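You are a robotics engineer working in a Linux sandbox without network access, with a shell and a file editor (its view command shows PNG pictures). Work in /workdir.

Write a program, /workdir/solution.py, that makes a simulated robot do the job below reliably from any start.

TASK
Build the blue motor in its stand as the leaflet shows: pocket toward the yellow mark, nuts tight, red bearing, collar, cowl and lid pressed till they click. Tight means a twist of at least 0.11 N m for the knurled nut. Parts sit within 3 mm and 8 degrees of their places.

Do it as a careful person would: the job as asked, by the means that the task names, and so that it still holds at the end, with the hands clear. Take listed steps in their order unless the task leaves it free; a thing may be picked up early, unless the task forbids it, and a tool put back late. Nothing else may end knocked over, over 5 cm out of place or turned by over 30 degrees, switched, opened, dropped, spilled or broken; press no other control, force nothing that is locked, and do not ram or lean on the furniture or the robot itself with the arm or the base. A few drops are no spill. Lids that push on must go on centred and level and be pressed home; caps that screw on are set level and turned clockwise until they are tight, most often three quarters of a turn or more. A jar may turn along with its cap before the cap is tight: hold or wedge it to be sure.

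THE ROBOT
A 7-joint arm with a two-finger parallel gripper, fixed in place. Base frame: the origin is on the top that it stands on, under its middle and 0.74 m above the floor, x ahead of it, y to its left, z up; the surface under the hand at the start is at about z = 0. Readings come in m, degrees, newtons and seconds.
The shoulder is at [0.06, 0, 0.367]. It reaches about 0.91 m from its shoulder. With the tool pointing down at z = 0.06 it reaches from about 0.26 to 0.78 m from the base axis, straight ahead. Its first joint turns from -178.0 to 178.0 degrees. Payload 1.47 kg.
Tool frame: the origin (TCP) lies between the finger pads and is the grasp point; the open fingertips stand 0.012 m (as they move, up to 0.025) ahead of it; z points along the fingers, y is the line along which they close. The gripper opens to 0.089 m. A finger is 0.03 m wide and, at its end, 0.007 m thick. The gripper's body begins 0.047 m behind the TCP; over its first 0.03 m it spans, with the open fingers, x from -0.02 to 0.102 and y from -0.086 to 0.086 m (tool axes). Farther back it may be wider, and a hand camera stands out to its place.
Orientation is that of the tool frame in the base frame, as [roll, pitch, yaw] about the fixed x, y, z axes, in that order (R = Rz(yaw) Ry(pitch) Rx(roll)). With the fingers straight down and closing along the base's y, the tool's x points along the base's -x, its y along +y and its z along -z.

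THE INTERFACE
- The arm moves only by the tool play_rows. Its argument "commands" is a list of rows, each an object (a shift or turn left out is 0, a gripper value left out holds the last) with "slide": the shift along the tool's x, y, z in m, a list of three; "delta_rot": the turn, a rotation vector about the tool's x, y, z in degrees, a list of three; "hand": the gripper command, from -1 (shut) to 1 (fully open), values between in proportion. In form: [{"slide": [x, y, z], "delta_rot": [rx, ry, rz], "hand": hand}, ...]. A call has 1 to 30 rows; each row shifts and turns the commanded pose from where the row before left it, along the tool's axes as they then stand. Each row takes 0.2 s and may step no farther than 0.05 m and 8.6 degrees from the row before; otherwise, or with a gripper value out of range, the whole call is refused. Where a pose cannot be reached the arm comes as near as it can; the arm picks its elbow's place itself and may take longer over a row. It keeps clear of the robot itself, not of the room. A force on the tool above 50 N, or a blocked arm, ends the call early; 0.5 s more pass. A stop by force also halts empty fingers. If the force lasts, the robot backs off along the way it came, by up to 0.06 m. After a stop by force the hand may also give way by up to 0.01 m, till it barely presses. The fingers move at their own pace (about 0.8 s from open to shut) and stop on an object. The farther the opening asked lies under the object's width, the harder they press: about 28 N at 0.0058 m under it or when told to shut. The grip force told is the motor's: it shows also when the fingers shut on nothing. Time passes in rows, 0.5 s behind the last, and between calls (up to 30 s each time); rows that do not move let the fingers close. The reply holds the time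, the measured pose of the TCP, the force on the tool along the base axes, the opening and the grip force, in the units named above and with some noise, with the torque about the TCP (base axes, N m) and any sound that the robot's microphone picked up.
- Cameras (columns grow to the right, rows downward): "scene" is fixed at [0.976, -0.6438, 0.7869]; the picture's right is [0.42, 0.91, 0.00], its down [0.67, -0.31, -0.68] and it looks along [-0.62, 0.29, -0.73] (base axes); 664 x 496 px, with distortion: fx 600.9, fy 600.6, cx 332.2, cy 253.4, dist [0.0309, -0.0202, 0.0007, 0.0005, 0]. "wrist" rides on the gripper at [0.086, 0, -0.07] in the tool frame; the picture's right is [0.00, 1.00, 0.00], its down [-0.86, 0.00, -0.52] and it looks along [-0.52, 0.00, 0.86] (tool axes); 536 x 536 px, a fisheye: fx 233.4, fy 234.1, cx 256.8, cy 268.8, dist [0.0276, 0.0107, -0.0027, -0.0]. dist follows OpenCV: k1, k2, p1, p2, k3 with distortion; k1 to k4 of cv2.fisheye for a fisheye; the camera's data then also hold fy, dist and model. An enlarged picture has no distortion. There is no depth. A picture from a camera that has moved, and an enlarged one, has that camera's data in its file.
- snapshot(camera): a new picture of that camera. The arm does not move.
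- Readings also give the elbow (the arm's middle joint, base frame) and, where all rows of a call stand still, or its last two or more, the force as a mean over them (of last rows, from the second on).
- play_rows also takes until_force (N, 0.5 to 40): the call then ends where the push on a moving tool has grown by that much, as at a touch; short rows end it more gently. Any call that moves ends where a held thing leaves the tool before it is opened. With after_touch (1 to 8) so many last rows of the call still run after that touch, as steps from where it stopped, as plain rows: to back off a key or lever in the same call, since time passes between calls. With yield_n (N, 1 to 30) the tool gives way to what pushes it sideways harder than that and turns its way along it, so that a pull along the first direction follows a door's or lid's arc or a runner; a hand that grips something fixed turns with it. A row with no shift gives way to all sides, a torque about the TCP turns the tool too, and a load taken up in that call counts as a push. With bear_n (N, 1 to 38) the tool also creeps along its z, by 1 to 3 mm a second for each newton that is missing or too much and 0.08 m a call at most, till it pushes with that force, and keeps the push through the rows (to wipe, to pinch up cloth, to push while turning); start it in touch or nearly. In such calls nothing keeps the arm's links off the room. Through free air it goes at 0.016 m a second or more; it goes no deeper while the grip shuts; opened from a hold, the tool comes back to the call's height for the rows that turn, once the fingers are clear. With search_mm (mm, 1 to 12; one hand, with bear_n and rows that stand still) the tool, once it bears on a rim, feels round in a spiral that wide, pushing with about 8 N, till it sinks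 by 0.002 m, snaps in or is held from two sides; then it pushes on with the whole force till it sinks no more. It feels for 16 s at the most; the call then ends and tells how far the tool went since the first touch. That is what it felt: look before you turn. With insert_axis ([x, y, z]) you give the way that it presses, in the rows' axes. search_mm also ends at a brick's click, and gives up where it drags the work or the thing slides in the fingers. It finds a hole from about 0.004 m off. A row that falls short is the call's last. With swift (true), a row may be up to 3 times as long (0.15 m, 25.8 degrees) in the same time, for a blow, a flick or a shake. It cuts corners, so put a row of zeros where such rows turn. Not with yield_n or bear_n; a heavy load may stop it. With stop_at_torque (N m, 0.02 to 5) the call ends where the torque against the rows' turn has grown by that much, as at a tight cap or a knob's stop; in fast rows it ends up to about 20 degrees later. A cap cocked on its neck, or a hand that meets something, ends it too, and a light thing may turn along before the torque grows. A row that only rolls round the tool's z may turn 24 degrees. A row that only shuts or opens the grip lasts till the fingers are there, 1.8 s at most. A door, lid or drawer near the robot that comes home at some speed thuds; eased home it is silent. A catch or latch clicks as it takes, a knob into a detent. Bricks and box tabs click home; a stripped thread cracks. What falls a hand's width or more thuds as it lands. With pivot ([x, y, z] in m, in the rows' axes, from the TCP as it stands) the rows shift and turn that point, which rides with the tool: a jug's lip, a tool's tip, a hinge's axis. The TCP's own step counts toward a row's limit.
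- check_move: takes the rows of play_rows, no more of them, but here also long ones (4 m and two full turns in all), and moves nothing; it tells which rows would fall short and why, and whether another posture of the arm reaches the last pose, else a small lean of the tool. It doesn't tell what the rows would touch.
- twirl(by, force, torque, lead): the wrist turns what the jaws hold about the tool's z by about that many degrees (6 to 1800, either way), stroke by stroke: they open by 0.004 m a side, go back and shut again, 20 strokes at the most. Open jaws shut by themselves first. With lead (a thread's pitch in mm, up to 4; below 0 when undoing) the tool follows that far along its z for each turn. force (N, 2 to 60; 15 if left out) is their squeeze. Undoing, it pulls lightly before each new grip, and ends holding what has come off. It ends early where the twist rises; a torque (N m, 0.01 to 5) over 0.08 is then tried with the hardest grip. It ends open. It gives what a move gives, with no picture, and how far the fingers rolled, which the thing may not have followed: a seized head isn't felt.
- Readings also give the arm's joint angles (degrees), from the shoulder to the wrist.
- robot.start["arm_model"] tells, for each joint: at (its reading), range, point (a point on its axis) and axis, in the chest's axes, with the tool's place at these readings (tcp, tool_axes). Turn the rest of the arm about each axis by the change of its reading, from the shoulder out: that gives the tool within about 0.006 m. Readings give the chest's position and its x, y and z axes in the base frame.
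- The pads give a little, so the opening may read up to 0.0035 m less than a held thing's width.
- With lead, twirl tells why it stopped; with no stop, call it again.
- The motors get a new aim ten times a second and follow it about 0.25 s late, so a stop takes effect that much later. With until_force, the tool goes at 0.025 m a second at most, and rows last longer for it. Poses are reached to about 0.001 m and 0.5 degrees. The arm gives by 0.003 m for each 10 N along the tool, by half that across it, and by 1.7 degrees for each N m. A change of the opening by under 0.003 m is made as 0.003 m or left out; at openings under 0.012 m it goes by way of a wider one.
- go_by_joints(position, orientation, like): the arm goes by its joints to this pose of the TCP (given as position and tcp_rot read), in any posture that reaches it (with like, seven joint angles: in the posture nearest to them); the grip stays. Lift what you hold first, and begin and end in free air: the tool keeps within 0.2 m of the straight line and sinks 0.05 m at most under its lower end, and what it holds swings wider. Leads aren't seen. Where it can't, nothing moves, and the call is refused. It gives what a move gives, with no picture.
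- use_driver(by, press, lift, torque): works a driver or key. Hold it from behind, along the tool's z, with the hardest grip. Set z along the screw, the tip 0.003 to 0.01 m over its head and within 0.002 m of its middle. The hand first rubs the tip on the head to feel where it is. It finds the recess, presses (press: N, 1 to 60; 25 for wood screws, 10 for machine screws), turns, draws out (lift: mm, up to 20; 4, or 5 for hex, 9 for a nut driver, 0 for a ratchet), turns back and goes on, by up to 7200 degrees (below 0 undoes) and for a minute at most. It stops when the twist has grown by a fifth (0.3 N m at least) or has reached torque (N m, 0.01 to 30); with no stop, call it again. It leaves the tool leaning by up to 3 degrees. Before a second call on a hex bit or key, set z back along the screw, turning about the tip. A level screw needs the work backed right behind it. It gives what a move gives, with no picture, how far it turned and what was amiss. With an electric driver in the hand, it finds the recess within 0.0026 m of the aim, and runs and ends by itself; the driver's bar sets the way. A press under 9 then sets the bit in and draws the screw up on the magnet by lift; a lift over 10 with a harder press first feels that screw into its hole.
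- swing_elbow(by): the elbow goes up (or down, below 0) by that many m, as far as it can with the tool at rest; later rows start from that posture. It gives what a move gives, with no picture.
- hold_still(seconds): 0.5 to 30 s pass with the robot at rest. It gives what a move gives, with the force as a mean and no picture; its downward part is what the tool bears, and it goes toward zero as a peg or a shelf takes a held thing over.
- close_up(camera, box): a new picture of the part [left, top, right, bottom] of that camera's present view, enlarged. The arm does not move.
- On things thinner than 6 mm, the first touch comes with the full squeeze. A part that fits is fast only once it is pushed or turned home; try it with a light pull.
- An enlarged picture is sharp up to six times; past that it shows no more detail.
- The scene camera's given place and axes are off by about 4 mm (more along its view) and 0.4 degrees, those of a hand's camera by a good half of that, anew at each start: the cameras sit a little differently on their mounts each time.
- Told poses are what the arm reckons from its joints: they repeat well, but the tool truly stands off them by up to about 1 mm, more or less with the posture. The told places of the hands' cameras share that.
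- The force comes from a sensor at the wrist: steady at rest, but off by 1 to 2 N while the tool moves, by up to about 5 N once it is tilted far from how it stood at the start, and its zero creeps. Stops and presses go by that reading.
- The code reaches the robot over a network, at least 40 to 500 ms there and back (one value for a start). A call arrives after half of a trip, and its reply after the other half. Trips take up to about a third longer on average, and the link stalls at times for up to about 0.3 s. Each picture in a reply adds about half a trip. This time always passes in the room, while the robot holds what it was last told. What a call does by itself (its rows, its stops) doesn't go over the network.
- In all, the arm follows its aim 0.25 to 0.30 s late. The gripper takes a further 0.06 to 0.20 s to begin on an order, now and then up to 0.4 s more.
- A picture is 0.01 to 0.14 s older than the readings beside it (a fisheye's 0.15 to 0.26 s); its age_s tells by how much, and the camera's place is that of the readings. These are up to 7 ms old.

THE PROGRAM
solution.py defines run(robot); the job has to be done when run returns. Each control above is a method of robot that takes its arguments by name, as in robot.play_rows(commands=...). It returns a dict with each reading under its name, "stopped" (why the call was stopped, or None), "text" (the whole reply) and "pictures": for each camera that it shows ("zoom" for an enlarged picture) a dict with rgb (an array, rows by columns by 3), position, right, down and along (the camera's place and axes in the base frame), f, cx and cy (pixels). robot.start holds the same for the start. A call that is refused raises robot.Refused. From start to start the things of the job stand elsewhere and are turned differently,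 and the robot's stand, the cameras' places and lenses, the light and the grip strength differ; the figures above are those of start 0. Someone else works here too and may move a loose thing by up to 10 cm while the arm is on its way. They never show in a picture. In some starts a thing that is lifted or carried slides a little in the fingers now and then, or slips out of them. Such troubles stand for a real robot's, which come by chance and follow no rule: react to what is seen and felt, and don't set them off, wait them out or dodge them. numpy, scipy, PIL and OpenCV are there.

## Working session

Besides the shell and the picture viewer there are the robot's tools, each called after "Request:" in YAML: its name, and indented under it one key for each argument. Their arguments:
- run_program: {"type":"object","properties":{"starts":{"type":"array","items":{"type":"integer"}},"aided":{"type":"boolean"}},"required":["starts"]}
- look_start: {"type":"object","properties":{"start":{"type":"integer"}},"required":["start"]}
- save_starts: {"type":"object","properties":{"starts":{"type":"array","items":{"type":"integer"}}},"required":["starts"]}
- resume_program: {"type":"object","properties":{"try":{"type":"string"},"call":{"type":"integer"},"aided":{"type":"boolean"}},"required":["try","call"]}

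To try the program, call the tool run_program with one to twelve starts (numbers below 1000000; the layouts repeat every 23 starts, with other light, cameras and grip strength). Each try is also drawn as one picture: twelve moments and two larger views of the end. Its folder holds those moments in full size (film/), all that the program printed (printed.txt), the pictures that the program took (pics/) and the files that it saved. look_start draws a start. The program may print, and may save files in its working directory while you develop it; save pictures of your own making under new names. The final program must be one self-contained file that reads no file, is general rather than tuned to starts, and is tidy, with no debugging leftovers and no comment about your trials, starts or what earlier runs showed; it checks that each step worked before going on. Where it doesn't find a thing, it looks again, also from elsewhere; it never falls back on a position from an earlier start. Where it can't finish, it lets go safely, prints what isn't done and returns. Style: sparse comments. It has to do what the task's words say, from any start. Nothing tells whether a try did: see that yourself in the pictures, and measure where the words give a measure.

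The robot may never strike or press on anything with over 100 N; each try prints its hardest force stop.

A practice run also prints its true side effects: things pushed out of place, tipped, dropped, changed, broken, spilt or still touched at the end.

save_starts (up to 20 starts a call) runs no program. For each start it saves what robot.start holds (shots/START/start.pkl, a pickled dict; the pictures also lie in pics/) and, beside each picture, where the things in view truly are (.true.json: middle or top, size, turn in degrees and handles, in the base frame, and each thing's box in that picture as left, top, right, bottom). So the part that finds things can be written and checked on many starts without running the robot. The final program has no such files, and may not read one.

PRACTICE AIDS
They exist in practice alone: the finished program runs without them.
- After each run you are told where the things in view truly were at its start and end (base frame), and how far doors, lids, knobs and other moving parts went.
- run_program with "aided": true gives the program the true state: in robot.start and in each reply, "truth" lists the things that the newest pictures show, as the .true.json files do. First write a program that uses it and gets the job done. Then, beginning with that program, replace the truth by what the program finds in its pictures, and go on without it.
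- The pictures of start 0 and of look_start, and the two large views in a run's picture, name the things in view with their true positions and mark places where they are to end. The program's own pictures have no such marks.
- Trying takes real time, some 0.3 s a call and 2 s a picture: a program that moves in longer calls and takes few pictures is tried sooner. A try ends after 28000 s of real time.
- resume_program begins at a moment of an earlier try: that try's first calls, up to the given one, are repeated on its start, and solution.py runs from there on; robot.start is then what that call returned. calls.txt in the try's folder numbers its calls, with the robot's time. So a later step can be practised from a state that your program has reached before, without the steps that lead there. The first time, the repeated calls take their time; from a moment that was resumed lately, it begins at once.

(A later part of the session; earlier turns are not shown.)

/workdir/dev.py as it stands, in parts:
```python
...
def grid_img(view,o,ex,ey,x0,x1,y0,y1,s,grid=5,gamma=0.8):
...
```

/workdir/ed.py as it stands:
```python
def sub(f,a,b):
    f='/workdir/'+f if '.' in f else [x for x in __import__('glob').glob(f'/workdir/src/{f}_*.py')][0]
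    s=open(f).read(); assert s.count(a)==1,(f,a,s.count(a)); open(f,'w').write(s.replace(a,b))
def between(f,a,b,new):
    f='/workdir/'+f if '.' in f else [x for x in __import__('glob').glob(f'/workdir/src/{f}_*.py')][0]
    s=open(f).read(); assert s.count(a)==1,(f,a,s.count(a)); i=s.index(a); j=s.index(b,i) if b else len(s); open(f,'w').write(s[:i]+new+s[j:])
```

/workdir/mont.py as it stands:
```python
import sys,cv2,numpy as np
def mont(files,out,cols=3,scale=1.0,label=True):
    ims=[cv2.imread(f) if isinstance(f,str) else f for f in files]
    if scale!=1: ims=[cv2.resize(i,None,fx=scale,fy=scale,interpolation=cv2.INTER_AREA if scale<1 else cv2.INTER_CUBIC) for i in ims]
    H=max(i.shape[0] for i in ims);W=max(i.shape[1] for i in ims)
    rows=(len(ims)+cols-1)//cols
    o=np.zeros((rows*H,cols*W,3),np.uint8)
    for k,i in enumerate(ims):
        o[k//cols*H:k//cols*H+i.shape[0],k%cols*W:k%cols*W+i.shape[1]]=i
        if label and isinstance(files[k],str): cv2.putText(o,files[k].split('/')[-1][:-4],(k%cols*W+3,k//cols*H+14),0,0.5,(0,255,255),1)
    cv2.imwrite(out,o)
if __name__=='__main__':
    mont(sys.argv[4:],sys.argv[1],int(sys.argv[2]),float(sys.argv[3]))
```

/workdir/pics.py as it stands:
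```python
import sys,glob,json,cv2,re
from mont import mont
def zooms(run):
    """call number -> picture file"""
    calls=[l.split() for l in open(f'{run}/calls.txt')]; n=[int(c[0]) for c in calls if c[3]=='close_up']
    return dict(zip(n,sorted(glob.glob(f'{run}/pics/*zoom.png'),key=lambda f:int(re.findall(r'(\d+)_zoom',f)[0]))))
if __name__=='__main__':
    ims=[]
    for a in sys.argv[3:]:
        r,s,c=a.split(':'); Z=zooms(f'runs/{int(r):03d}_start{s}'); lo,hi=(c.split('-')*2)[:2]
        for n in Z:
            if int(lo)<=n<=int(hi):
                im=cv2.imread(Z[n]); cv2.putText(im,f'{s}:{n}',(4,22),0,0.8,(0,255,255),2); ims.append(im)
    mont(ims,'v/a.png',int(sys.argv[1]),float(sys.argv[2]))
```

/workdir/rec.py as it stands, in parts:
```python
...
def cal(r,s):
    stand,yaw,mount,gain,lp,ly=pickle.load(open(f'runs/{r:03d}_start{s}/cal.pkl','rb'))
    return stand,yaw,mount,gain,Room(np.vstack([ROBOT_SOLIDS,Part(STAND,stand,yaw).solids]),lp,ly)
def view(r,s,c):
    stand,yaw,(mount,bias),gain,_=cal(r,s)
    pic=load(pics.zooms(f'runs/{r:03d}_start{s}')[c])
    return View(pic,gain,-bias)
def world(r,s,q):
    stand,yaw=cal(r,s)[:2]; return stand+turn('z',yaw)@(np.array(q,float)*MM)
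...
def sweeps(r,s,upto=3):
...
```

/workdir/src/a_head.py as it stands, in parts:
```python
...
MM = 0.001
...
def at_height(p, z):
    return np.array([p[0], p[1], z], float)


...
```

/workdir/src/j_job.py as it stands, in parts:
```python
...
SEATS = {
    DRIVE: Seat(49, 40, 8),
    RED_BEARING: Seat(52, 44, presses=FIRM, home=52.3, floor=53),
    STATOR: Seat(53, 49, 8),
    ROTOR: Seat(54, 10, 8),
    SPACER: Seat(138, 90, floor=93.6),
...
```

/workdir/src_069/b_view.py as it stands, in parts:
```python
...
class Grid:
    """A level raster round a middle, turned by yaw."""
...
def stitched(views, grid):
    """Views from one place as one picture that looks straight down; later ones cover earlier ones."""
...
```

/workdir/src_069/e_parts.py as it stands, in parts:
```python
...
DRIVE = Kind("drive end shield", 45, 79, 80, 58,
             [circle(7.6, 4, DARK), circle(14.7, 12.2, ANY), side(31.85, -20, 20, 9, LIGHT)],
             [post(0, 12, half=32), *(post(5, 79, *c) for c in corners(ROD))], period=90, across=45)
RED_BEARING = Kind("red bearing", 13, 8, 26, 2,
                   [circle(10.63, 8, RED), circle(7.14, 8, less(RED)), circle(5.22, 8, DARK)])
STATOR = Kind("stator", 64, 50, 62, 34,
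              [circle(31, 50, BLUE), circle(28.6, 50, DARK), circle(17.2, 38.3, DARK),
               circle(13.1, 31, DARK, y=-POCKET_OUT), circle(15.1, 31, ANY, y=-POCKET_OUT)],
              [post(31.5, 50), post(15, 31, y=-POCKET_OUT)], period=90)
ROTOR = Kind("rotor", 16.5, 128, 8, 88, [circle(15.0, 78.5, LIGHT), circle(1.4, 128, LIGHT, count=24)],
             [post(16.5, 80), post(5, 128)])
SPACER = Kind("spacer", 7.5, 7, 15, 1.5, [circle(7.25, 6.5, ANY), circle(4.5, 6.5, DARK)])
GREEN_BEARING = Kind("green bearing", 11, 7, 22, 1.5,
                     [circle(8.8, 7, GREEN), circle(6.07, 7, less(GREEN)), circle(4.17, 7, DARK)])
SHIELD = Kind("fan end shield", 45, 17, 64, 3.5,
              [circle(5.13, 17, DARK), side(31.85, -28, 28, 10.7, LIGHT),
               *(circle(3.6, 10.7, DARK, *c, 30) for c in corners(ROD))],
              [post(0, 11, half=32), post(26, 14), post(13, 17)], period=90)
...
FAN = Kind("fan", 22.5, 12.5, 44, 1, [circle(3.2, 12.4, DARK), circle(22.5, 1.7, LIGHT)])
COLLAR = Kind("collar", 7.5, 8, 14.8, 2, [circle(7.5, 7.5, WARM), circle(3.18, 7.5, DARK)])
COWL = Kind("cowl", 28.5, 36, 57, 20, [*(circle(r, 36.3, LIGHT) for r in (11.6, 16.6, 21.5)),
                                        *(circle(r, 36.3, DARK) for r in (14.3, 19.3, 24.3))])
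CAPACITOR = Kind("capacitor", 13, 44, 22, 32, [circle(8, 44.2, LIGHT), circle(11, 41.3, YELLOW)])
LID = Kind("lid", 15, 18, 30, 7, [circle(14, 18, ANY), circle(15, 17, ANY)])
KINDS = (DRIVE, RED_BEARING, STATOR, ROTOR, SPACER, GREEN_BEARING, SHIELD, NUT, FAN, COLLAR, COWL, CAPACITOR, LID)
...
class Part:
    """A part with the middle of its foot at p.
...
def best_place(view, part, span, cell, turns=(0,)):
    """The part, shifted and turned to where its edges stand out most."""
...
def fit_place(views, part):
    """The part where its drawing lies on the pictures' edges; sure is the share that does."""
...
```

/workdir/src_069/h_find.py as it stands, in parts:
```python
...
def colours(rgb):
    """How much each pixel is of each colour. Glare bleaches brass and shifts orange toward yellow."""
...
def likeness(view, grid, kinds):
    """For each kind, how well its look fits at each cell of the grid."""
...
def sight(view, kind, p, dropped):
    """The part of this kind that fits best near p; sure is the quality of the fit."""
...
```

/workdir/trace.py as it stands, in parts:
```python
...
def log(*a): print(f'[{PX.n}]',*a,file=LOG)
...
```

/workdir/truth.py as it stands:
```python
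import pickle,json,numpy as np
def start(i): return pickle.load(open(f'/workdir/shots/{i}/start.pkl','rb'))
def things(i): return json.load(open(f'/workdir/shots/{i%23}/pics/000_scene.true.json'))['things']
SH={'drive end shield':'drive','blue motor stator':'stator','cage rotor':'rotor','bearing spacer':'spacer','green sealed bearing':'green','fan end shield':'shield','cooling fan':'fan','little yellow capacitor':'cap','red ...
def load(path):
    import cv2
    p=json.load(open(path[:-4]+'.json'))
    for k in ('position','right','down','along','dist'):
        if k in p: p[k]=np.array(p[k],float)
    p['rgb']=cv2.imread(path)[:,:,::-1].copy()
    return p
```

View /workdir/v/b.png

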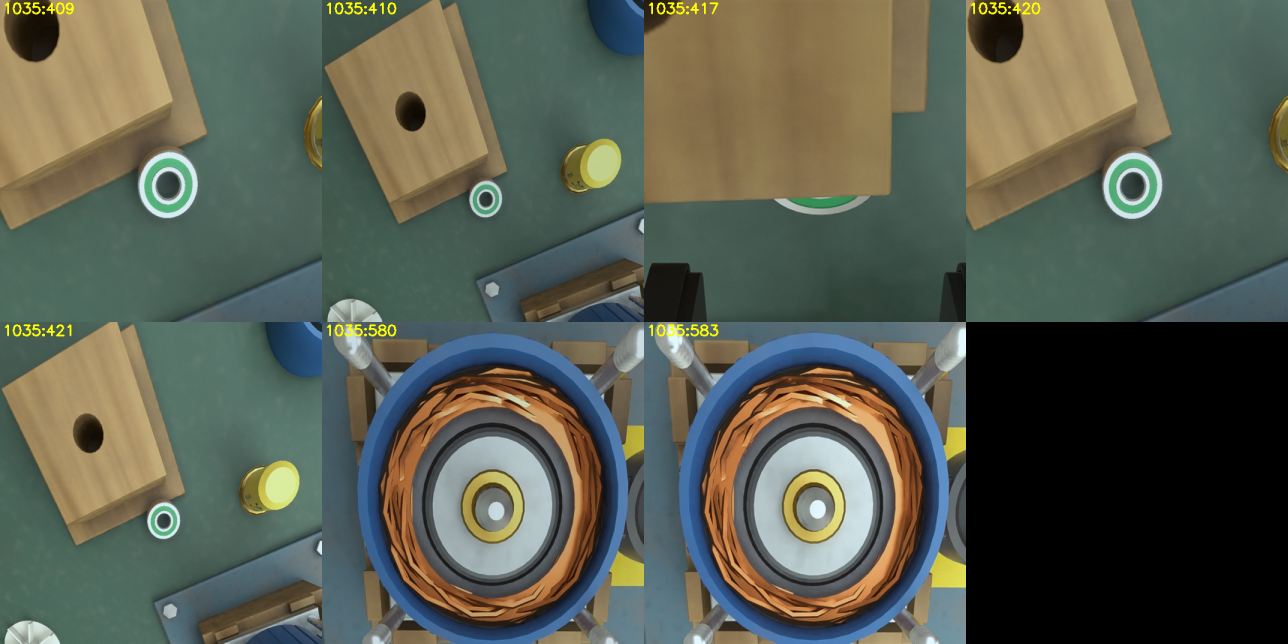

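View /workdir/v/a.png

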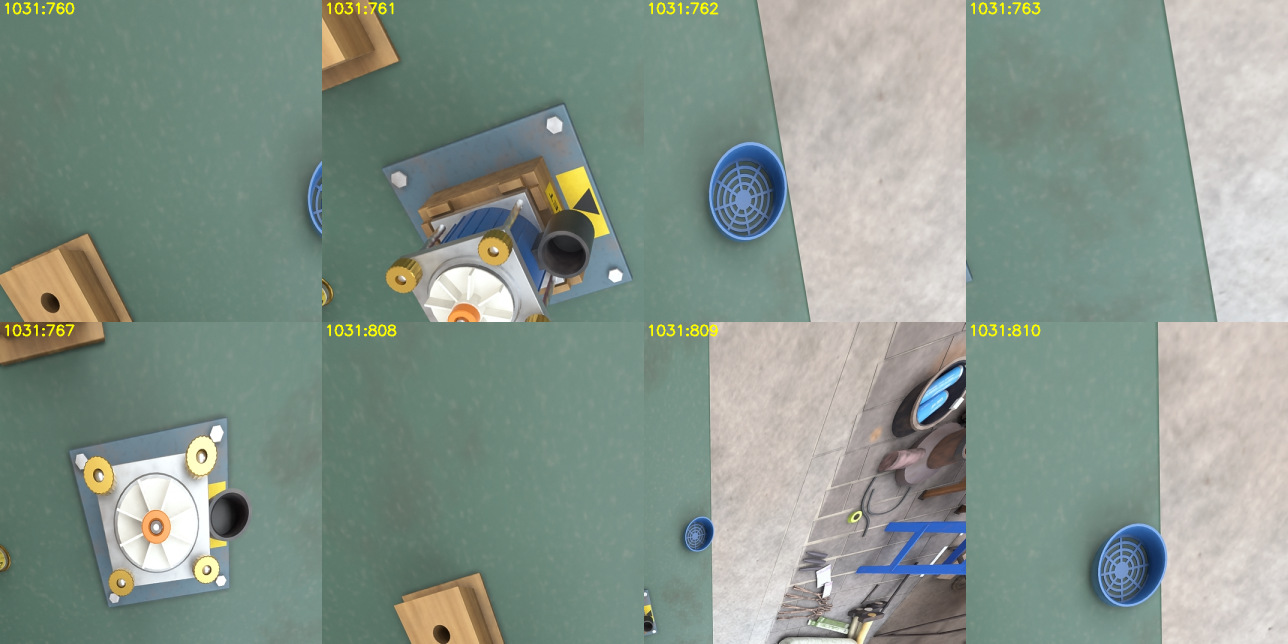

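```bash
cd /workdir && cat src/b_view.py src/c_edges.py src/f_eye.py rec.py; cat exp15.py mkx.py
```

```text
BENCH_GREEN = np.array([101.0, 122.0, 109.0])


def colour_gain(rgb):
    """Gain that gives the bench top, the greenest large thing in a picture, its reference colour."""
    px = cv2.blur(rgb, (5, 5)).reshape(-1, 3).astype(float)
    px = px[px.min(1) > 20]
    greenness = np.log(px) @ [-1, 2, -1]
    r, g, b = (px * BENCH_GREEN / np.median(px[np.abs(greenness - np.percentile(greenness, 92)) < 0.1], axis=0)).T
    return BENCH_GREEN / np.median(px[(g > 1.07 * r) & (g > b) & (g > 40) & (g < 1.9 * r) & (g < 1.6 * b)], axis=0)


def balanced(rgb, gain):
    """The picture with its colour cast taken out; overexposed white stays white."""
    burnt = ramp(rgb.astype(np.float32), 215, 250)
    brightest = (rgb * gain).max(-1, keepdims=True)
    return np.minimum(rgb * (gain + burnt * (gain.max() - gain)), brightest).astype(np.float32)


def camera_axes(picture):
    return np.array([picture[k] for k in ("right", "down", "along")], float).T


class View:
    """A picture with its camera. error holds the shift and the turn from the camera's told pose to its true one."""

    def __init__(self, picture, gain, error=np.zeros((2, 3))):
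        self.picture = picture
        self.rgb = balanced(picture["rgb"], gain)
        self.correct(error)

    def correct(self, error):
        self.origin = self.picture["position"] + error[0]
        self.axes = Rotation.from_rotvec(error[1]).as_matrix() @ camera_axes(self.picture)

    def project(self, points):
        return project(self.picture, (np.asarray(points) - self.origin) @ self.axes)

    def sample(self, uv):
        uv = np.clip(uv, -10, 1e4).astype(np.float32)
        return cv2.remap(self.rgb, uv[..., 0], uv[..., 1], cv2.INTER_LINEAR)

    def holds(self, uv, border=2):
        h, w = self.rgb.shape[:2]
        u, v = uv[..., 0], uv[..., 1]
        return (u > border) & (u < w - 1 - border) & (v > border) & (v < h - 1 - border)

    def plan(self, grid, z):
        """The picture as seen from straight above, true for things at height z."""
        return self.sample(self.project(grid.points(z)))


def project(lens, q):
    x, y, z = np.moveaxis(q, -1, 0)
    if lens.get("model") == "fisheye":
        r = np.hypot(x, y) + 1e-12
        t = np.arctan2(r, z)
        t = t * np.polyval([*lens["dist"][::-1], 1], t * t)
        x, y = x / r * t, y / r * t
    else:
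        x, y = x / np.maximum(z, 1e-3), y / np.maximum(z, 1e-3)
        if lens.get("model") == "radial":
            k1, k2, _, _, k3 = lens["dist"]
            grow = np.polyval([k3, k2, k1, 1], np.minimum(x * x + y * y, 1.0))
            x, y = x * grow, y * grow
    return np.stack([lens["f"] * x + lens["cx"], lens.get("fy", lens["f"]) * y + lens["cy"]], -1)


class Grid:
    """A level raster round a middle, turned by yaw."""

    def __init__(self, middle, half_x, half_y, cell, yaw=0.0):
        self.cell = cell
        x, y = np.meshgrid(*(np.arange(-round(h / cell), round(h / cell) + 1) * cell for h in (half_x, half_y)))
        self.xy = np.stack([x, y], -1) @ turn("z", yaw)[:2, :2].T + np.asarray(middle)[:2]

    def points(self, z):
        return np.dstack([self.xy, np.full(self.xy.shape[:2], z)])

    def ring_mean(self, image, inner, outer):
        n = int(outer / self.cell + 1)
        r = np.hypot(*np.mgrid[-n:n + 1, -n:n + 1]) * self.cell
        kernel = np.clip((outer - r) / self.cell + 0.5, 0, 1)
        if inner > 0:
            kernel *= np.clip((r - inner) / self.cell + 0.5, 0, 1)
        return cv2.filter2D(image.astype(np.float32), -1, np.float32(kernel / kernel.sum()))

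    def peaks(self, score, floor, spacing, count=8):
        score, found = score.copy(), []
        while len(found) < count and score.max() > floor:
            i = np.unravel_index(score.argmax(), score.shape)
            found.append((float(score[i]), self.xy[i].copy()))
            score[np.linalg.norm(self.xy - self.xy[i], axis=-1) < spacing] = -np.inf
        return found


def stitched(views, grid):
    """Views from one place as one picture that looks straight down; later ones cover earlier ones."""
    points = grid.points(0.0)
    rgb = np.zeros(points.shape, np.float32)
    for view in views:
        uv = view.project(points)
        rgb = np.where(view.holds(uv)[..., None], view.sample(uv), rgb)
    origin = views[0].origin
    right, down = (points[0, 1] - points[0, 0]) / grid.cell, (points[1, 0] - points[0, 0]) / grid.cell
    cx, cy = (origin - points[0, 0]) @ np.array([right, down]).T / grid.cell
    picture = dict(rgb=rgb, position=origin, right=right, down=down, along=-UP, f=origin[2] / grid.cell, cx=cx, cy=cy)
    return View(picture, np.ones(3))
# How the colour inside an edge differs from that outside; ANY takes each kind of change.
ANY = (0.0, 0.0, 0.0)
LIGHT, DARK = (0.58, 0.58, 0.58), (-0.58, -0.58, -0.58)
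RED, GREEN, BLUE = (0.82, -0.41, -0.41), (-0.82, 0.41, -0.41), (-0.71, 0.0, 0.71)
YELLOW, BRASS, WARM = (0.6, 0.45, -0.66), (0.75, 0.6, -0.2), (0.9, 0.3, -0.3)
NOT_GREEN = (1.6, -1.5, 0.0)


def less(tone):
    return tuple(-c for c in tone)


def circle(r, z, tone, x=0.0, y=0.0, count=60):
    """Edges are rows of place, outward direction and tone."""
    out = np.array([toward(a) for a in np.linspace(0, 360, count, endpoint=False)])
    return np.hstack([(r * out + [x, y, z]) * MM, out, np.tile(tone, (len(out), 1))])


def side(x, y0, y1, z, tone, turns=(0, 90, 180, 270)):
    y = np.linspace(y0, y1, int(abs(y1 - y0) / 2) + 2)
    return np.array([[*turn("z", a) @ [x * MM, v * MM, z * MM], *toward(a), *tone] for a in turns for v in y])


def corners(offset):
    return [(offset, offset), (-offset, offset), (-offset, -offset), (offset, -offset)]


def placed(edges, p, axes):
    return np.hstack([edges[:, :3] @ axes.T + p, edges[:, 3:6] @ axes.T, edges[:, 6:]])


def contrast(change, tone):
    signed = (change * tone).sum(-1)
    return np.where(np.any(tone != 0, -1), signed, np.linalg.norm(change, axis=-1))


def edge_strength(view, edges, gap=0.5 * MM):
    inner, outer = (view.project(edges[..., :3] + s * gap * edges[..., 3:6]) for s in (-1, 1))
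    change = contrast(view.sample(inner) - view.sample(outer), edges[..., 6:])
    return (np.tanh(change / 30) * view.holds(inner)).mean(-1)


def find_edges(view, edges, reach):
    """For each edge point: the picture's edge next to it, its normal per mm, and whether there is one."""
    p, out = edges[:, :3], edges[:, 3:6]
    uv = view.project(p)
    along = view.project(p + MM * np.cross(UP, out)) - uv
    along /= np.linalg.norm(along, axis=1, keepdims=True) + 1e-9
    normal = along[:, ::-1] * [1, -1]
    per_mm = ((view.project(p + MM * out) - uv) * normal).sum(1, keepdims=True)
    normal *= np.sign(per_mm)
    per_mm = np.abs(per_mm) + 1e-9
    half = max(2.5, reach / MM * np.median(per_mm))
    s = np.arange(-int(2 * half) - 6, int(2 * half) + 7) / 2
    lines = uv[:, None] + s[:, None] * normal[:, None]
    profile = sum(view.sample(lines + k * along[:, None]) for k in (-2, 0, 2)) / 3
    profile = cv2.GaussianBlur(profile, (7, 1), 1.5)
    change = contrast(profile[:, :-4] - profile[:, 4:], edges[:, None, 6:])
    s = s[2:-2]
    crest = (change[:, 1:-1] >= change[:, :-2]) & (change[:, 1:-1] > change[:, 2:]) & (np.abs(s[1:-1]) <= half)
    merit = crest * np.sqrt(np.maximum(change[:, 1:-1], 0)) * np.exp(-0.5 * (s[1:-1] / half) ** 2)
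    i, rows = merit.argmax(1) + 1, np.arange(len(p))
    a, b, c = change[rows, i - 1], change[rows, i], change[rows, i + 1]
    offset = s[i] + 0.25 * (a - c) / np.minimum(a - 2 * b + c, -1e-6)
    good = (merit.max(1) > 0) & (b > 5) & view.holds(uv, half + 3)
    return uv + offset[:, None] * normal, normal / per_mm, good


def fit_edges(scene, start, reaches=(1.5, 0.8, 0.5), prior=None):
    """Moves the numbers that scene() turns into (view, edges) pairs till the edges lie on the pictures'.

    Gives the numbers and the share of edge points that were found in place.
    """
    x = np.array(start, float)
    for reach in reaches:
        found = [find_edges(view, edges, reach * MM) for view, edges in scene(x)]

        def misses(x):
            return np.concatenate([(((view.project(edges[:, :3]) - uv) * normal).sum(1))[good]
                                   for (view, edges), (uv, normal, good) in zip(scene(x), found)])

        if len(misses(x)) < 8:
            return x, 0.0
        held = (lambda x: (x - start) * prior) if prior is not None else (lambda x: [])
        x = least_squares(lambda x: np.r_[misses(x), held(x)], x, loss="cauchy", f_scale=0.2 * reach,
                          x_scale="jac", max_nfev=15).x
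    return x, float((np.abs(misses(x)) < 0.35).sum() / sum(len(good) for _, _, good in found))
class Eye:
    """The wrist camera. Its told pose is off by mount, which rides with the hand, and by bias, which does not."""

    def __init__(self, arm):
        self.arm = arm
        self.lens = arm.robot.start["pictures"]["wrist"]
        self.place = arm.axes.T @ (self.lens["position"] - arm.p)
        self.axes = arm.axes.T @ camera_axes(self.lens)
        self.gain = colour_gain(self.lens["rgb"])
        self.mount, self.bias = np.zeros((2, 2, 3))

    def view(self, picture):
        return View(picture, self.gain, self.mount @ self.arm.axes.T - self.bias)

    def wide(self):
        return self.view(self.arm.robot.snapshot(camera="wrist")["pictures"]["wrist"])

    def off_hand(self):
        """The shift and the turn from where the hand carries the camera to its told pose."""
        arm, picture = self.arm, self.wide().picture
        twist = Rotation.from_matrix(camera_axes(picture) @ (arm.axes @ self.axes).T)
        return np.array([picture["position"] - arm.p - arm.axes @ self.place, twist.as_rotvec()])

    def local(self, points):
        return ((points - self.arm.p) @ self.arm.axes - self.place) @ self.axes

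    def enlarged(self, middle, half):
        u, v = np.clip(middle, half, self.lens["rgb"].shape[0] - 1 - half)
        reply = self.arm.robot.close_up(camera="wrist", box=[u - half, v - half, u + half, v + half])
        return self.view(reply["pictures"]["zoom"])

    def look(self, edges, spare):
        """An enlarged picture of these edges and what lies within spare of them."""
        q = self.local(edges[:, :3])
        uv = project(self.lens, q)
        half = np.ptp(uv, axis=0).max() / 2 + self.lens["f"] * spare / np.linalg.norm(q, axis=1).mean()
        return self.enlarged((uv.min(0) + uv.max(0)) / 2, np.clip(half, 45, 130))

    def sweep(self, middle, half_x, half_y, yaw):
        """A sharp picture of this part of the bench, put together from enlargements."""
        uv = project(self.lens, self.local(Grid(middle, half_x, half_y, 0.01, yaw).points(0.01))).reshape(-1, 2)
        low, high = uv.min(0), uv.max(0)
        counts = np.ceil((high - low) / 125).astype(int)
        half = max(45, ((high - low) / counts).max() / 2 + 3)
        tiles = [low + (np.array(k) + 0.5) * (high - low) / counts for k in np.ndindex(*counts)]
        tiles = [tile for tile in tiles if (np.abs(uv - tile) < half).all(1).sum() > 12]
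        views = sorted((self.enlarged(tile, half) for tile in tiles), key=lambda view: view.picture["f"])
        return stitched([self.wide(), *views], Grid(middle, half_x + 0.06, half_y + 0.06, 0.5 * MM, yaw))

    def above(self, point, heading, z):
        """The pose that has the camera straight over point."""
        return Pose(at_height(point - self.place[0] * toward(heading), z), heading)


def stand_candidates(view, grid):
    r, g, b = np.moveaxis(view.plan(grid, 0.04) + 1, -1, 0)
    wood = (r > 1.13 * g) & (r < 1.7 * g) & (g > 1.2 * b) & (g < 2.1 * b) & (r > 90)
    hole, block, beyond = (grid.ring_mean(wood, *radii) for radii in ((0, 0.008), (0.015, 0.038), (0.062, 0.075)))
    return grid.peaks(block - beyond - 0.5 * hole, 0.2, 0.07, 3)


def mark_yaw(view, middle):
    """The turn of the stand, whose -y side bears the yellow mark, and how much of the mark shows."""
    def yellow(yaw):
        r, g, b = np.moveaxis(view.plan(Grid(middle - 0.055 * toward(yaw + 90), 0.025, 0.008, MM, yaw), 0.004), -1, 0)
        return ((g > 0.8 * r) & (g > 1.7 * b) & (r > 130)).mean()

    share, yaw = max((yellow(yaw), yaw) for yaw in range(-180, 180, 2))
    return yaw, share


def calibrate(shots, stand):
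    """The stand's place and the camera's mount and bias, from views of it with the hand's axes and Eye.off_hand."""
    views, hands, offs = zip(*shots)
    terms = np.vstack([np.hstack([hand, np.eye(3)[:, :2]]) for hand in hands])
    bias = np.linalg.lstsq(terms, np.hstack(offs).T, rcond=None)[0][3:].T @ np.eye(2, 3)
    seen = [fit_place([view], best_place(view, stand, 12 * MM, MM, (-3, 0, 3))) for view in views]
    spots = [view.project(part.edges[::5, :3]) for view, part in zip(views, seen)]

    def scene(x):
        for view, hand in zip(views, hands):
            view.correct(x[3:].reshape(2, 3) * MM @ hand.T - bias)
        edges = Part(STAND, at_height(x * MM, 0), x[2]).edges
        return [(view, edges) for view in views]

    def misses(x):
        return np.ravel([view.project(edges[::5, :3]) - uv for (view, edges), uv in zip(scene(x), spots)])

    start = np.r_[stand.p[:2] / MM, stand.yaw, np.zeros(6)]
    rough = least_squares(lambda x: np.r_[misses(x), 6 * x[3:]], start, loss="soft_l1", f_scale=3).x
    x, quality = fit_edges(scene, rough, (2.5, 1.5, 0.8, 0.5))
    return Part(STAND, at_height(x * MM, 0), x[2], quality), x[3:].reshape(2, 3) * MM, bias
from dev import *
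import pics,re
def cal(r,s):
    stand,yaw,mount,gain,lp,ly=pickle.load(open(f'runs/{r:03d}_start{s}/cal.pkl','rb'))
    return stand,yaw,mount,gain,Room(np.vstack([ROBOT_SOLIDS,Part(STAND,stand,yaw).solids]),lp,ly)
def view(r,s,c):
    stand,yaw,(mount,bias),gain,_=cal(r,s)
    pic=load(pics.zooms(f'runs/{r:03d}_start{s}')[c])
    return View(pic,gain,-bias)
def world(r,s,q):
    stand,yaw=cal(r,s)[:2]; return stand+turn('z',yaw)@(np.array(q,float)*MM)
def wides(run):
    calls=[l.split() for l in open(f'{run}/calls.txt')]; n=[int(c[0]) for c in calls if c[3]=='snapshot']
    fs=sorted(glob.glob(f'{run}/pics/*wrist.png'),key=lambda f:int(re.findall(r'(\d+)_wrist',f)[0]))
    return dict(zip(n[::-1],fs[::-1]))
CAMAX=np.array([[0,1,0],[-0.857,0,-0.515],[-0.515,0,0.857]]).T
def sweeps(r,s,upto=3):
    run=f'runs/{r:03d}_start{s}'; stand,yaw,(mount,bias),gain,_=cal(r,s); Z=pics.zooms(run); Wd=wides(run)
    for l in [l for l in open(run+'/log.txt') if '] sweep' in l][:upto]:
        m=re.match(r'\[(\d+)\] sweep \[([^\]]*)\]',l); c=int(m[1]); mid=world(r,s,m[2].split())
        w=load(Wd[c]); hand=camera_axes(w)@CAMAX.T; err=mount@hand.T-bias; vs=[]; k=c-1
        while k in Z: vs.append(View(load(Z[k]),gain,err)); k-=1
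        hx,hy=(0.16,0.235) if len(vs)>4 else (0.14,0.14)
        yield stitched([View(w,gain,err),*sorted(vs,key=lambda v:v.picture['f'])],Grid(mid,hx+0.06,hy+0.06,0.5*MM,yaw)),Grid(mid,hx+0.04,hy+0.03,MM,yaw)
def experiment(robot):
    job=restore(robot,BUILT); job.go(job.arm.pose.at(0.3)); job.fallen|=set(FALLEN)
    job.persist(job.survey)
    for kind in TODO:
        job.persist(job.put_in,kind); job.persist(job.finish,job.built[-1])
    job.withdraw()
"""mkx.py RUN START exp.py : solution = src + trace + restored calibration + experiment(job)"""
import sys,pickle,subprocess,numpy as np
r,s,f=sys.argv[1:4]
stand,yaw,(mount,bias),gain,lp,ly=pickle.load(open(f'runs/{int(r):03d}_start{s}/cal.pkl','rb'))
A=lambda x:'np.array(%r)'%np.array(x).tolist()
open('v/_x.py','w').write(f'''
def restore(robot,built=()):
    job=Job(robot); job.stand,job.yaw={A(stand)},{float(yaw)}; e=job.eye; e.mount,e.bias,e.gain={A(mount)},{A(bias)},{A(gain)}
    job.fixed=Room(np.vstack([ROBOT_SOLIDS,Part(STAND,job.stand,job.yaw).solids]),{A(lp)},{float(ly)})
    job.frame=Part(DRIVE,job.stand,job.yaw); job.shaft=job.stand; job.pocket=job.stand-0.0495*toward(job.yaw+90)
    for k in built: job.built.append(Part(k,job.place_of(k),job.yaw))
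    return job
'''+open(f).read()+'''
def run(robot):
    global PX
    PX=Proxy(robot)
    if 'wrist' not in robot.start.get('pictures',{}): PX.start=dict(robot.start,pictures=robot.snapshot(camera='wrist')['pictures']); PX.n+=1
    try: experiment(PX)
    except Exception: traceback.print_exc(file=LOG); print(traceback.format_exc()[-600:])
''')
subprocess.run(['./mk.sh','trace.py','v/_x.py'])
```

```bash
cd /workdir && cat dev.py | head -30; cat > v/t70.py <<'EOF'
from rec import *
from collections import defaultdict
N={k.name:k for k in KINDS}
true,false=defaultdict(list),defaultdict(list)
for r,ss in ((70,range(1024,1036)),(67,range(1012,1024)),(60,range(1000,1012))):
  for s in ss:
    stand,yaw,*_=cal(r,s); last={}
    for l in open(f'runs/{r:03d}_start{s}/log.txt'):
        m=re.match(r'\[(\d+)\]\s+locate (.*?) \[([^\]]*)\] yaw (\S+) q (\S+)',l)
        if m: last[m[2]]=(int(m[1]),world(r,s,m[3].split()),float(m[5]))
    for k in KINDS:
        if k.name in last: true[k.name].append(last[k.name][2])
    for prev,k in ((DRIVE,RED_BEARING),(RED_BEARING,STATOR),(STATOR,ROTOR),(ROTOR,SPACER),(SPACER,GREEN_BEARING),(GREEN_BEARING,SHIELD),(SHIELD,FAN),(FAN,COLLAR),(COLLAR,COWL),('pocket',CAPACITOR),(CAPACITOR,LID)):
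        n=getattr(prev,'name',prev)
        if n not in last: continue
        c,p,q=last[n]; v=view(r,s,c)
        if prev is STATOR: pass
        part=Part(k,at_height(p,SEATS[k].rest*MM),yaw)
        false[k.name].append(fit_place([v],best_place(v,part,4*MM,0.75*MM,range(-12,13,3))).sure)
for k in KINDS:
    if true[k.name]: print('%-18s'%k.name,'true',np.round(np.sort(true[k.name])[:4],2).tolist(),'med %.2f'%np.median(true[k.name]),' false',np.round(np.sort(false[k.name])[-4:],2).tolist())
EOF
PYTHONPATH=.:$PYTHONPATH timeout 550 python3 v/t70.py
```

```text
import glob,pickle,sys
for f in sorted(glob.glob('/workdir/src/[a-y]_*.py')): exec(compile(open(f).read(),f,'exec'))
from truth import *
from mont import mont
np.set_printoptions(precision=3,suppress=True,linewidth=150)
def draw(view,edges,s=1):
    im=np.clip(view.rgb,0,255).astype(np.uint8)[:,:,::-1].copy()
    if s!=1: im=cv2.resize(im,None,fx=s,fy=s,interpolation=cv2.INTER_CUBIC)
    for u,v in view.project(edges[:,:3]): cv2.circle(im,(int(((u+.5)*s-.5)*16),int(((v+.5)*s-.5)*16)),12,(255,0,255),-1,cv2.LINE_AA,4)
    return im
def grid_img(view,o,ex,ey,x0,x1,y0,y1,s,grid=5,gamma=0.8):
    xs=np.arange(x0,x1,s);ys=np.arange(y0,y1,s)
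    X,Y=np.meshgrid(xs,ys)
    im=view.sample(view.project(o+(X[...,None]*np.array(ex)+Y[...,None]*np.array(ey))/1000))[:,:,::-1]
    im=(255*np.clip(im/255.,0,1)**gamma).astype(np.uint8).copy()
    if grid:
        ov=im.copy()
        for x in range(int(np.ceil(x0/grid))*grid,int(x1),grid):
            c=int(round((x-x0)/s)); cv2.line(ov,(c,0),(c,len(ys)),(0,0,255),1)
        for y in range(int(np.ceil(y0/grid))*grid,int(y1),grid):
            c=int(round((y-y0)/s)); cv2.line(ov,(0,c),(len(xs),c),(0,0,255),1)
        im=cv2.addWeighted(im,0.75,ov,0.25,0)
        for x in range(int(np.ceil(x0/grid/2))*grid*2,int(x1),grid*2): cv2.putText(im,str(x),(int((x-x0)/s)-8,10),0,0.35,(255,255,0),1)
        for y in range(int(np.ceil(y0/grid/2))*grid*2,int(y1),grid*2): cv2.putText(im,str(-y),(0,int((y-y0)/s)+3),0,0.35,(255,255,0),1)
    return im
drive end shield   true [1.0, 1.0, 1.0, 1.0] med 1.00  false []
red bearing        true [0.99, 0.99, 0.99, 1.0] med 1.00  false [0.12, 0.12, 0.13, 0.14]
stator             true [0.77, 0.84, 0.84, 0.84] med 0.87  false [0.14, 0.15, 0.16, 0.17]
rotor              true [0.77, 0.83, 0.83, 0.85] med 0.87  false [0.71, 0.71, 0.71, 0.71]
spacer             true [0.9, 0.94, 1.0, 1.0] med 1.00  false [0.6, 0.62, 0.63, 0.67]
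green bearing      true [0.67, 0.67, 0.67, 0.72] med 0.80  false [0.67, 0.67, 0.67, 0.68]
fan end shield     true [0.9, 0.9, 0.9, 0.9] med 0.91  false [0.22, 0.22, 0.23, 0.31]
fan                true [0.76, 0.77, 0.78, 0.78] med 0.86  false [0.59, 0.72, 0.79, 0.82]
collar             true [0.63, 0.65, 0.65, 0.65] med 0.72  false [0.97, 0.98, 0.98, 0.98]
cowl               true [0.19, 0.91, 0.91, 0.91] med 0.93  false [0.25, 0.25, 0.26, 0.29]
capacitor          true [0.92, 0.94, 0.95, 0.97] med 1.00  false [0.36, 0.37, 0.37, 0.4]
lid                true [0.98, 0.99, 0.99, 0.99] med 1.00  false [0.52, 0.52, 0.52, 0.52]
```

```bash
cd /workdir && cat > v/t71.py <<'EOF'
from rec import *
ims=[]
for c in (530,540,575):
    v=view(70,1035,c); ims.append(np.clip(v.rgb,0,255).astype(np.uint8)[:,:,::-1])
v=view(70,1031,762)
p=np.array([0.756,0.306,0])
from ed import *
for z in (0.002,0.036):
    ims.append(grid_img(v,at_height(p,z),[1,0,0],[0,-1,0],-40,40,-40,40,0.15))
mont(ims,'v/a.png',3,1.0)
for kind in (COWL,):
    g=Grid(p,0.05,0.05,MM)
    print(likeness(v,g,[COWL])[COWL].max())
    s=sight(v,COWL,p,True); print(s.p,s.sure,s.lean)
EOF
PYTHONPATH=.:$PYTHONPATH python3 v/t71.py; python3 - <<'EOF'
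import json,glob
t=json.load(open(sorted(glob.glob('/workdir/shots/0/*true.json')+glob.glob('/workdir/shots/0/pics/*true.json'))[0]))
for x in (t if isinstance(t,list) else t.get('things',t)):
    if 'cowl' in str(x) or 'stator' in str(x): print(x)
EOF
```

```text
0.76063055
[0.752 0.308 0.   ] 0.2611111111111111 ()
{'name': 'blue motor stator', 'centre': [0.117, -0.186, 0.025], 'size': [0.062, 0.095, 0.05], 'yaw': -27.0, 'tilt': 0, 'foot_top_z': [0.0, 0.05], 'box': [326, 135, 375, 174]}
{'name': 'blue fan cowl', 'centre': [0.571, -0.299, 0.018], 'size': [0.057, 0.057, 0.036], 'yaw': -66.0, 'tilt': 0, 'foot_top_z': [0.0, 0.036], 'box': [398, 326, 439, 369]}
```

View /workdir/v/a.png

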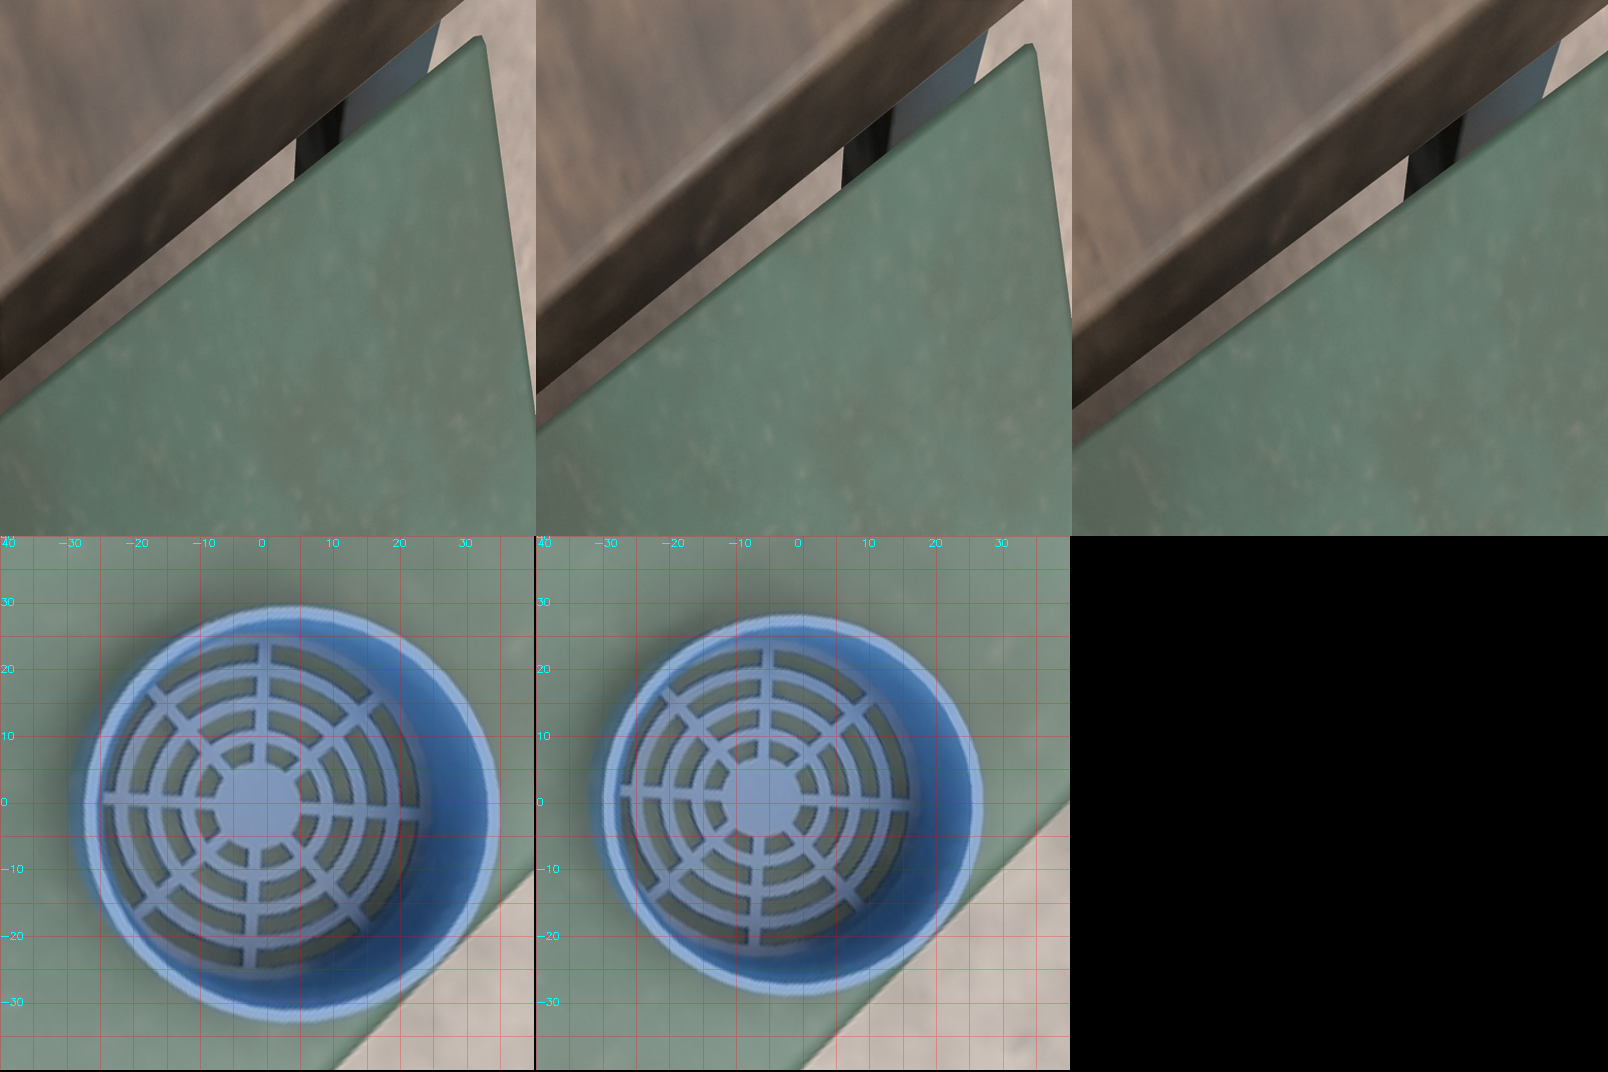

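```bash
cd /workdir && cat > v/t72.py <<'EOF'
from rec import *
ims=[]
for r,ss in ((70,range(1024,1036)),(67,range(1012,1024))):
  for s in ss:
    stand,yaw,*_=cal(r,s); sw=list(sweeps(r,s))
    top=stitched([sw[k][0] for k in (0,2,1)],Grid(stand,0.5,0.32,MM,yaw))
    green=np.uint8(cv2.blur(np.float32(colours(top.rgb)["bench"]),(9,9))>0.7)
    c=max(cv2.findContours(green,cv2.RETR_EXTERNAL,cv2.CHAIN_APPROX_SIMPLE)[0],key=cv2.contourArea)
    x,y,w,h=cv2.boundingRect(c); print(s,x-500,x+w-500,y-320,y+h-320)
    im=np.clip(top.rgb,0,255).astype(np.uint8)[:,:,::-1].copy(); cv2.rectangle(im,(x,y),(x+w,y+h),(0,0,255),3); ims.append(im[::-1])
mont(ims[::2],'v/a.png',4,0.36)
EOF
PYTHONPATH=.:$PYTHONPATH python3 v/t72.py
```

```text
1024 -476 472 -226 293
1025 -476 474 -227 293
1026 -477 474 -226 293
1027 -477 474 -226 292
1028 -476 473 -227 293
1029 -477 475 -225 293
1030 -476 473 -225 293
1031 -477 463 -226 292
1032 -456 474 -226 292
1033 -477 473 -226 293
1034 -476 474 -226 293
1035 -477 475 -227 293
1012 -476 475 -226 293
1013 -477 473 -226 293
1014 -477 472 -225 292
1015 -477 476 -227 293
1016 -477 472 -226 293
1017 -476 473 -226 293
1018 -457 474 -225 293
1019 -477 473 -226 292
1020 -476 472 -226 293
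1021 -477 473 -226 293
1022 -457 473 -226 293
1023 -477 474 -226 293
```

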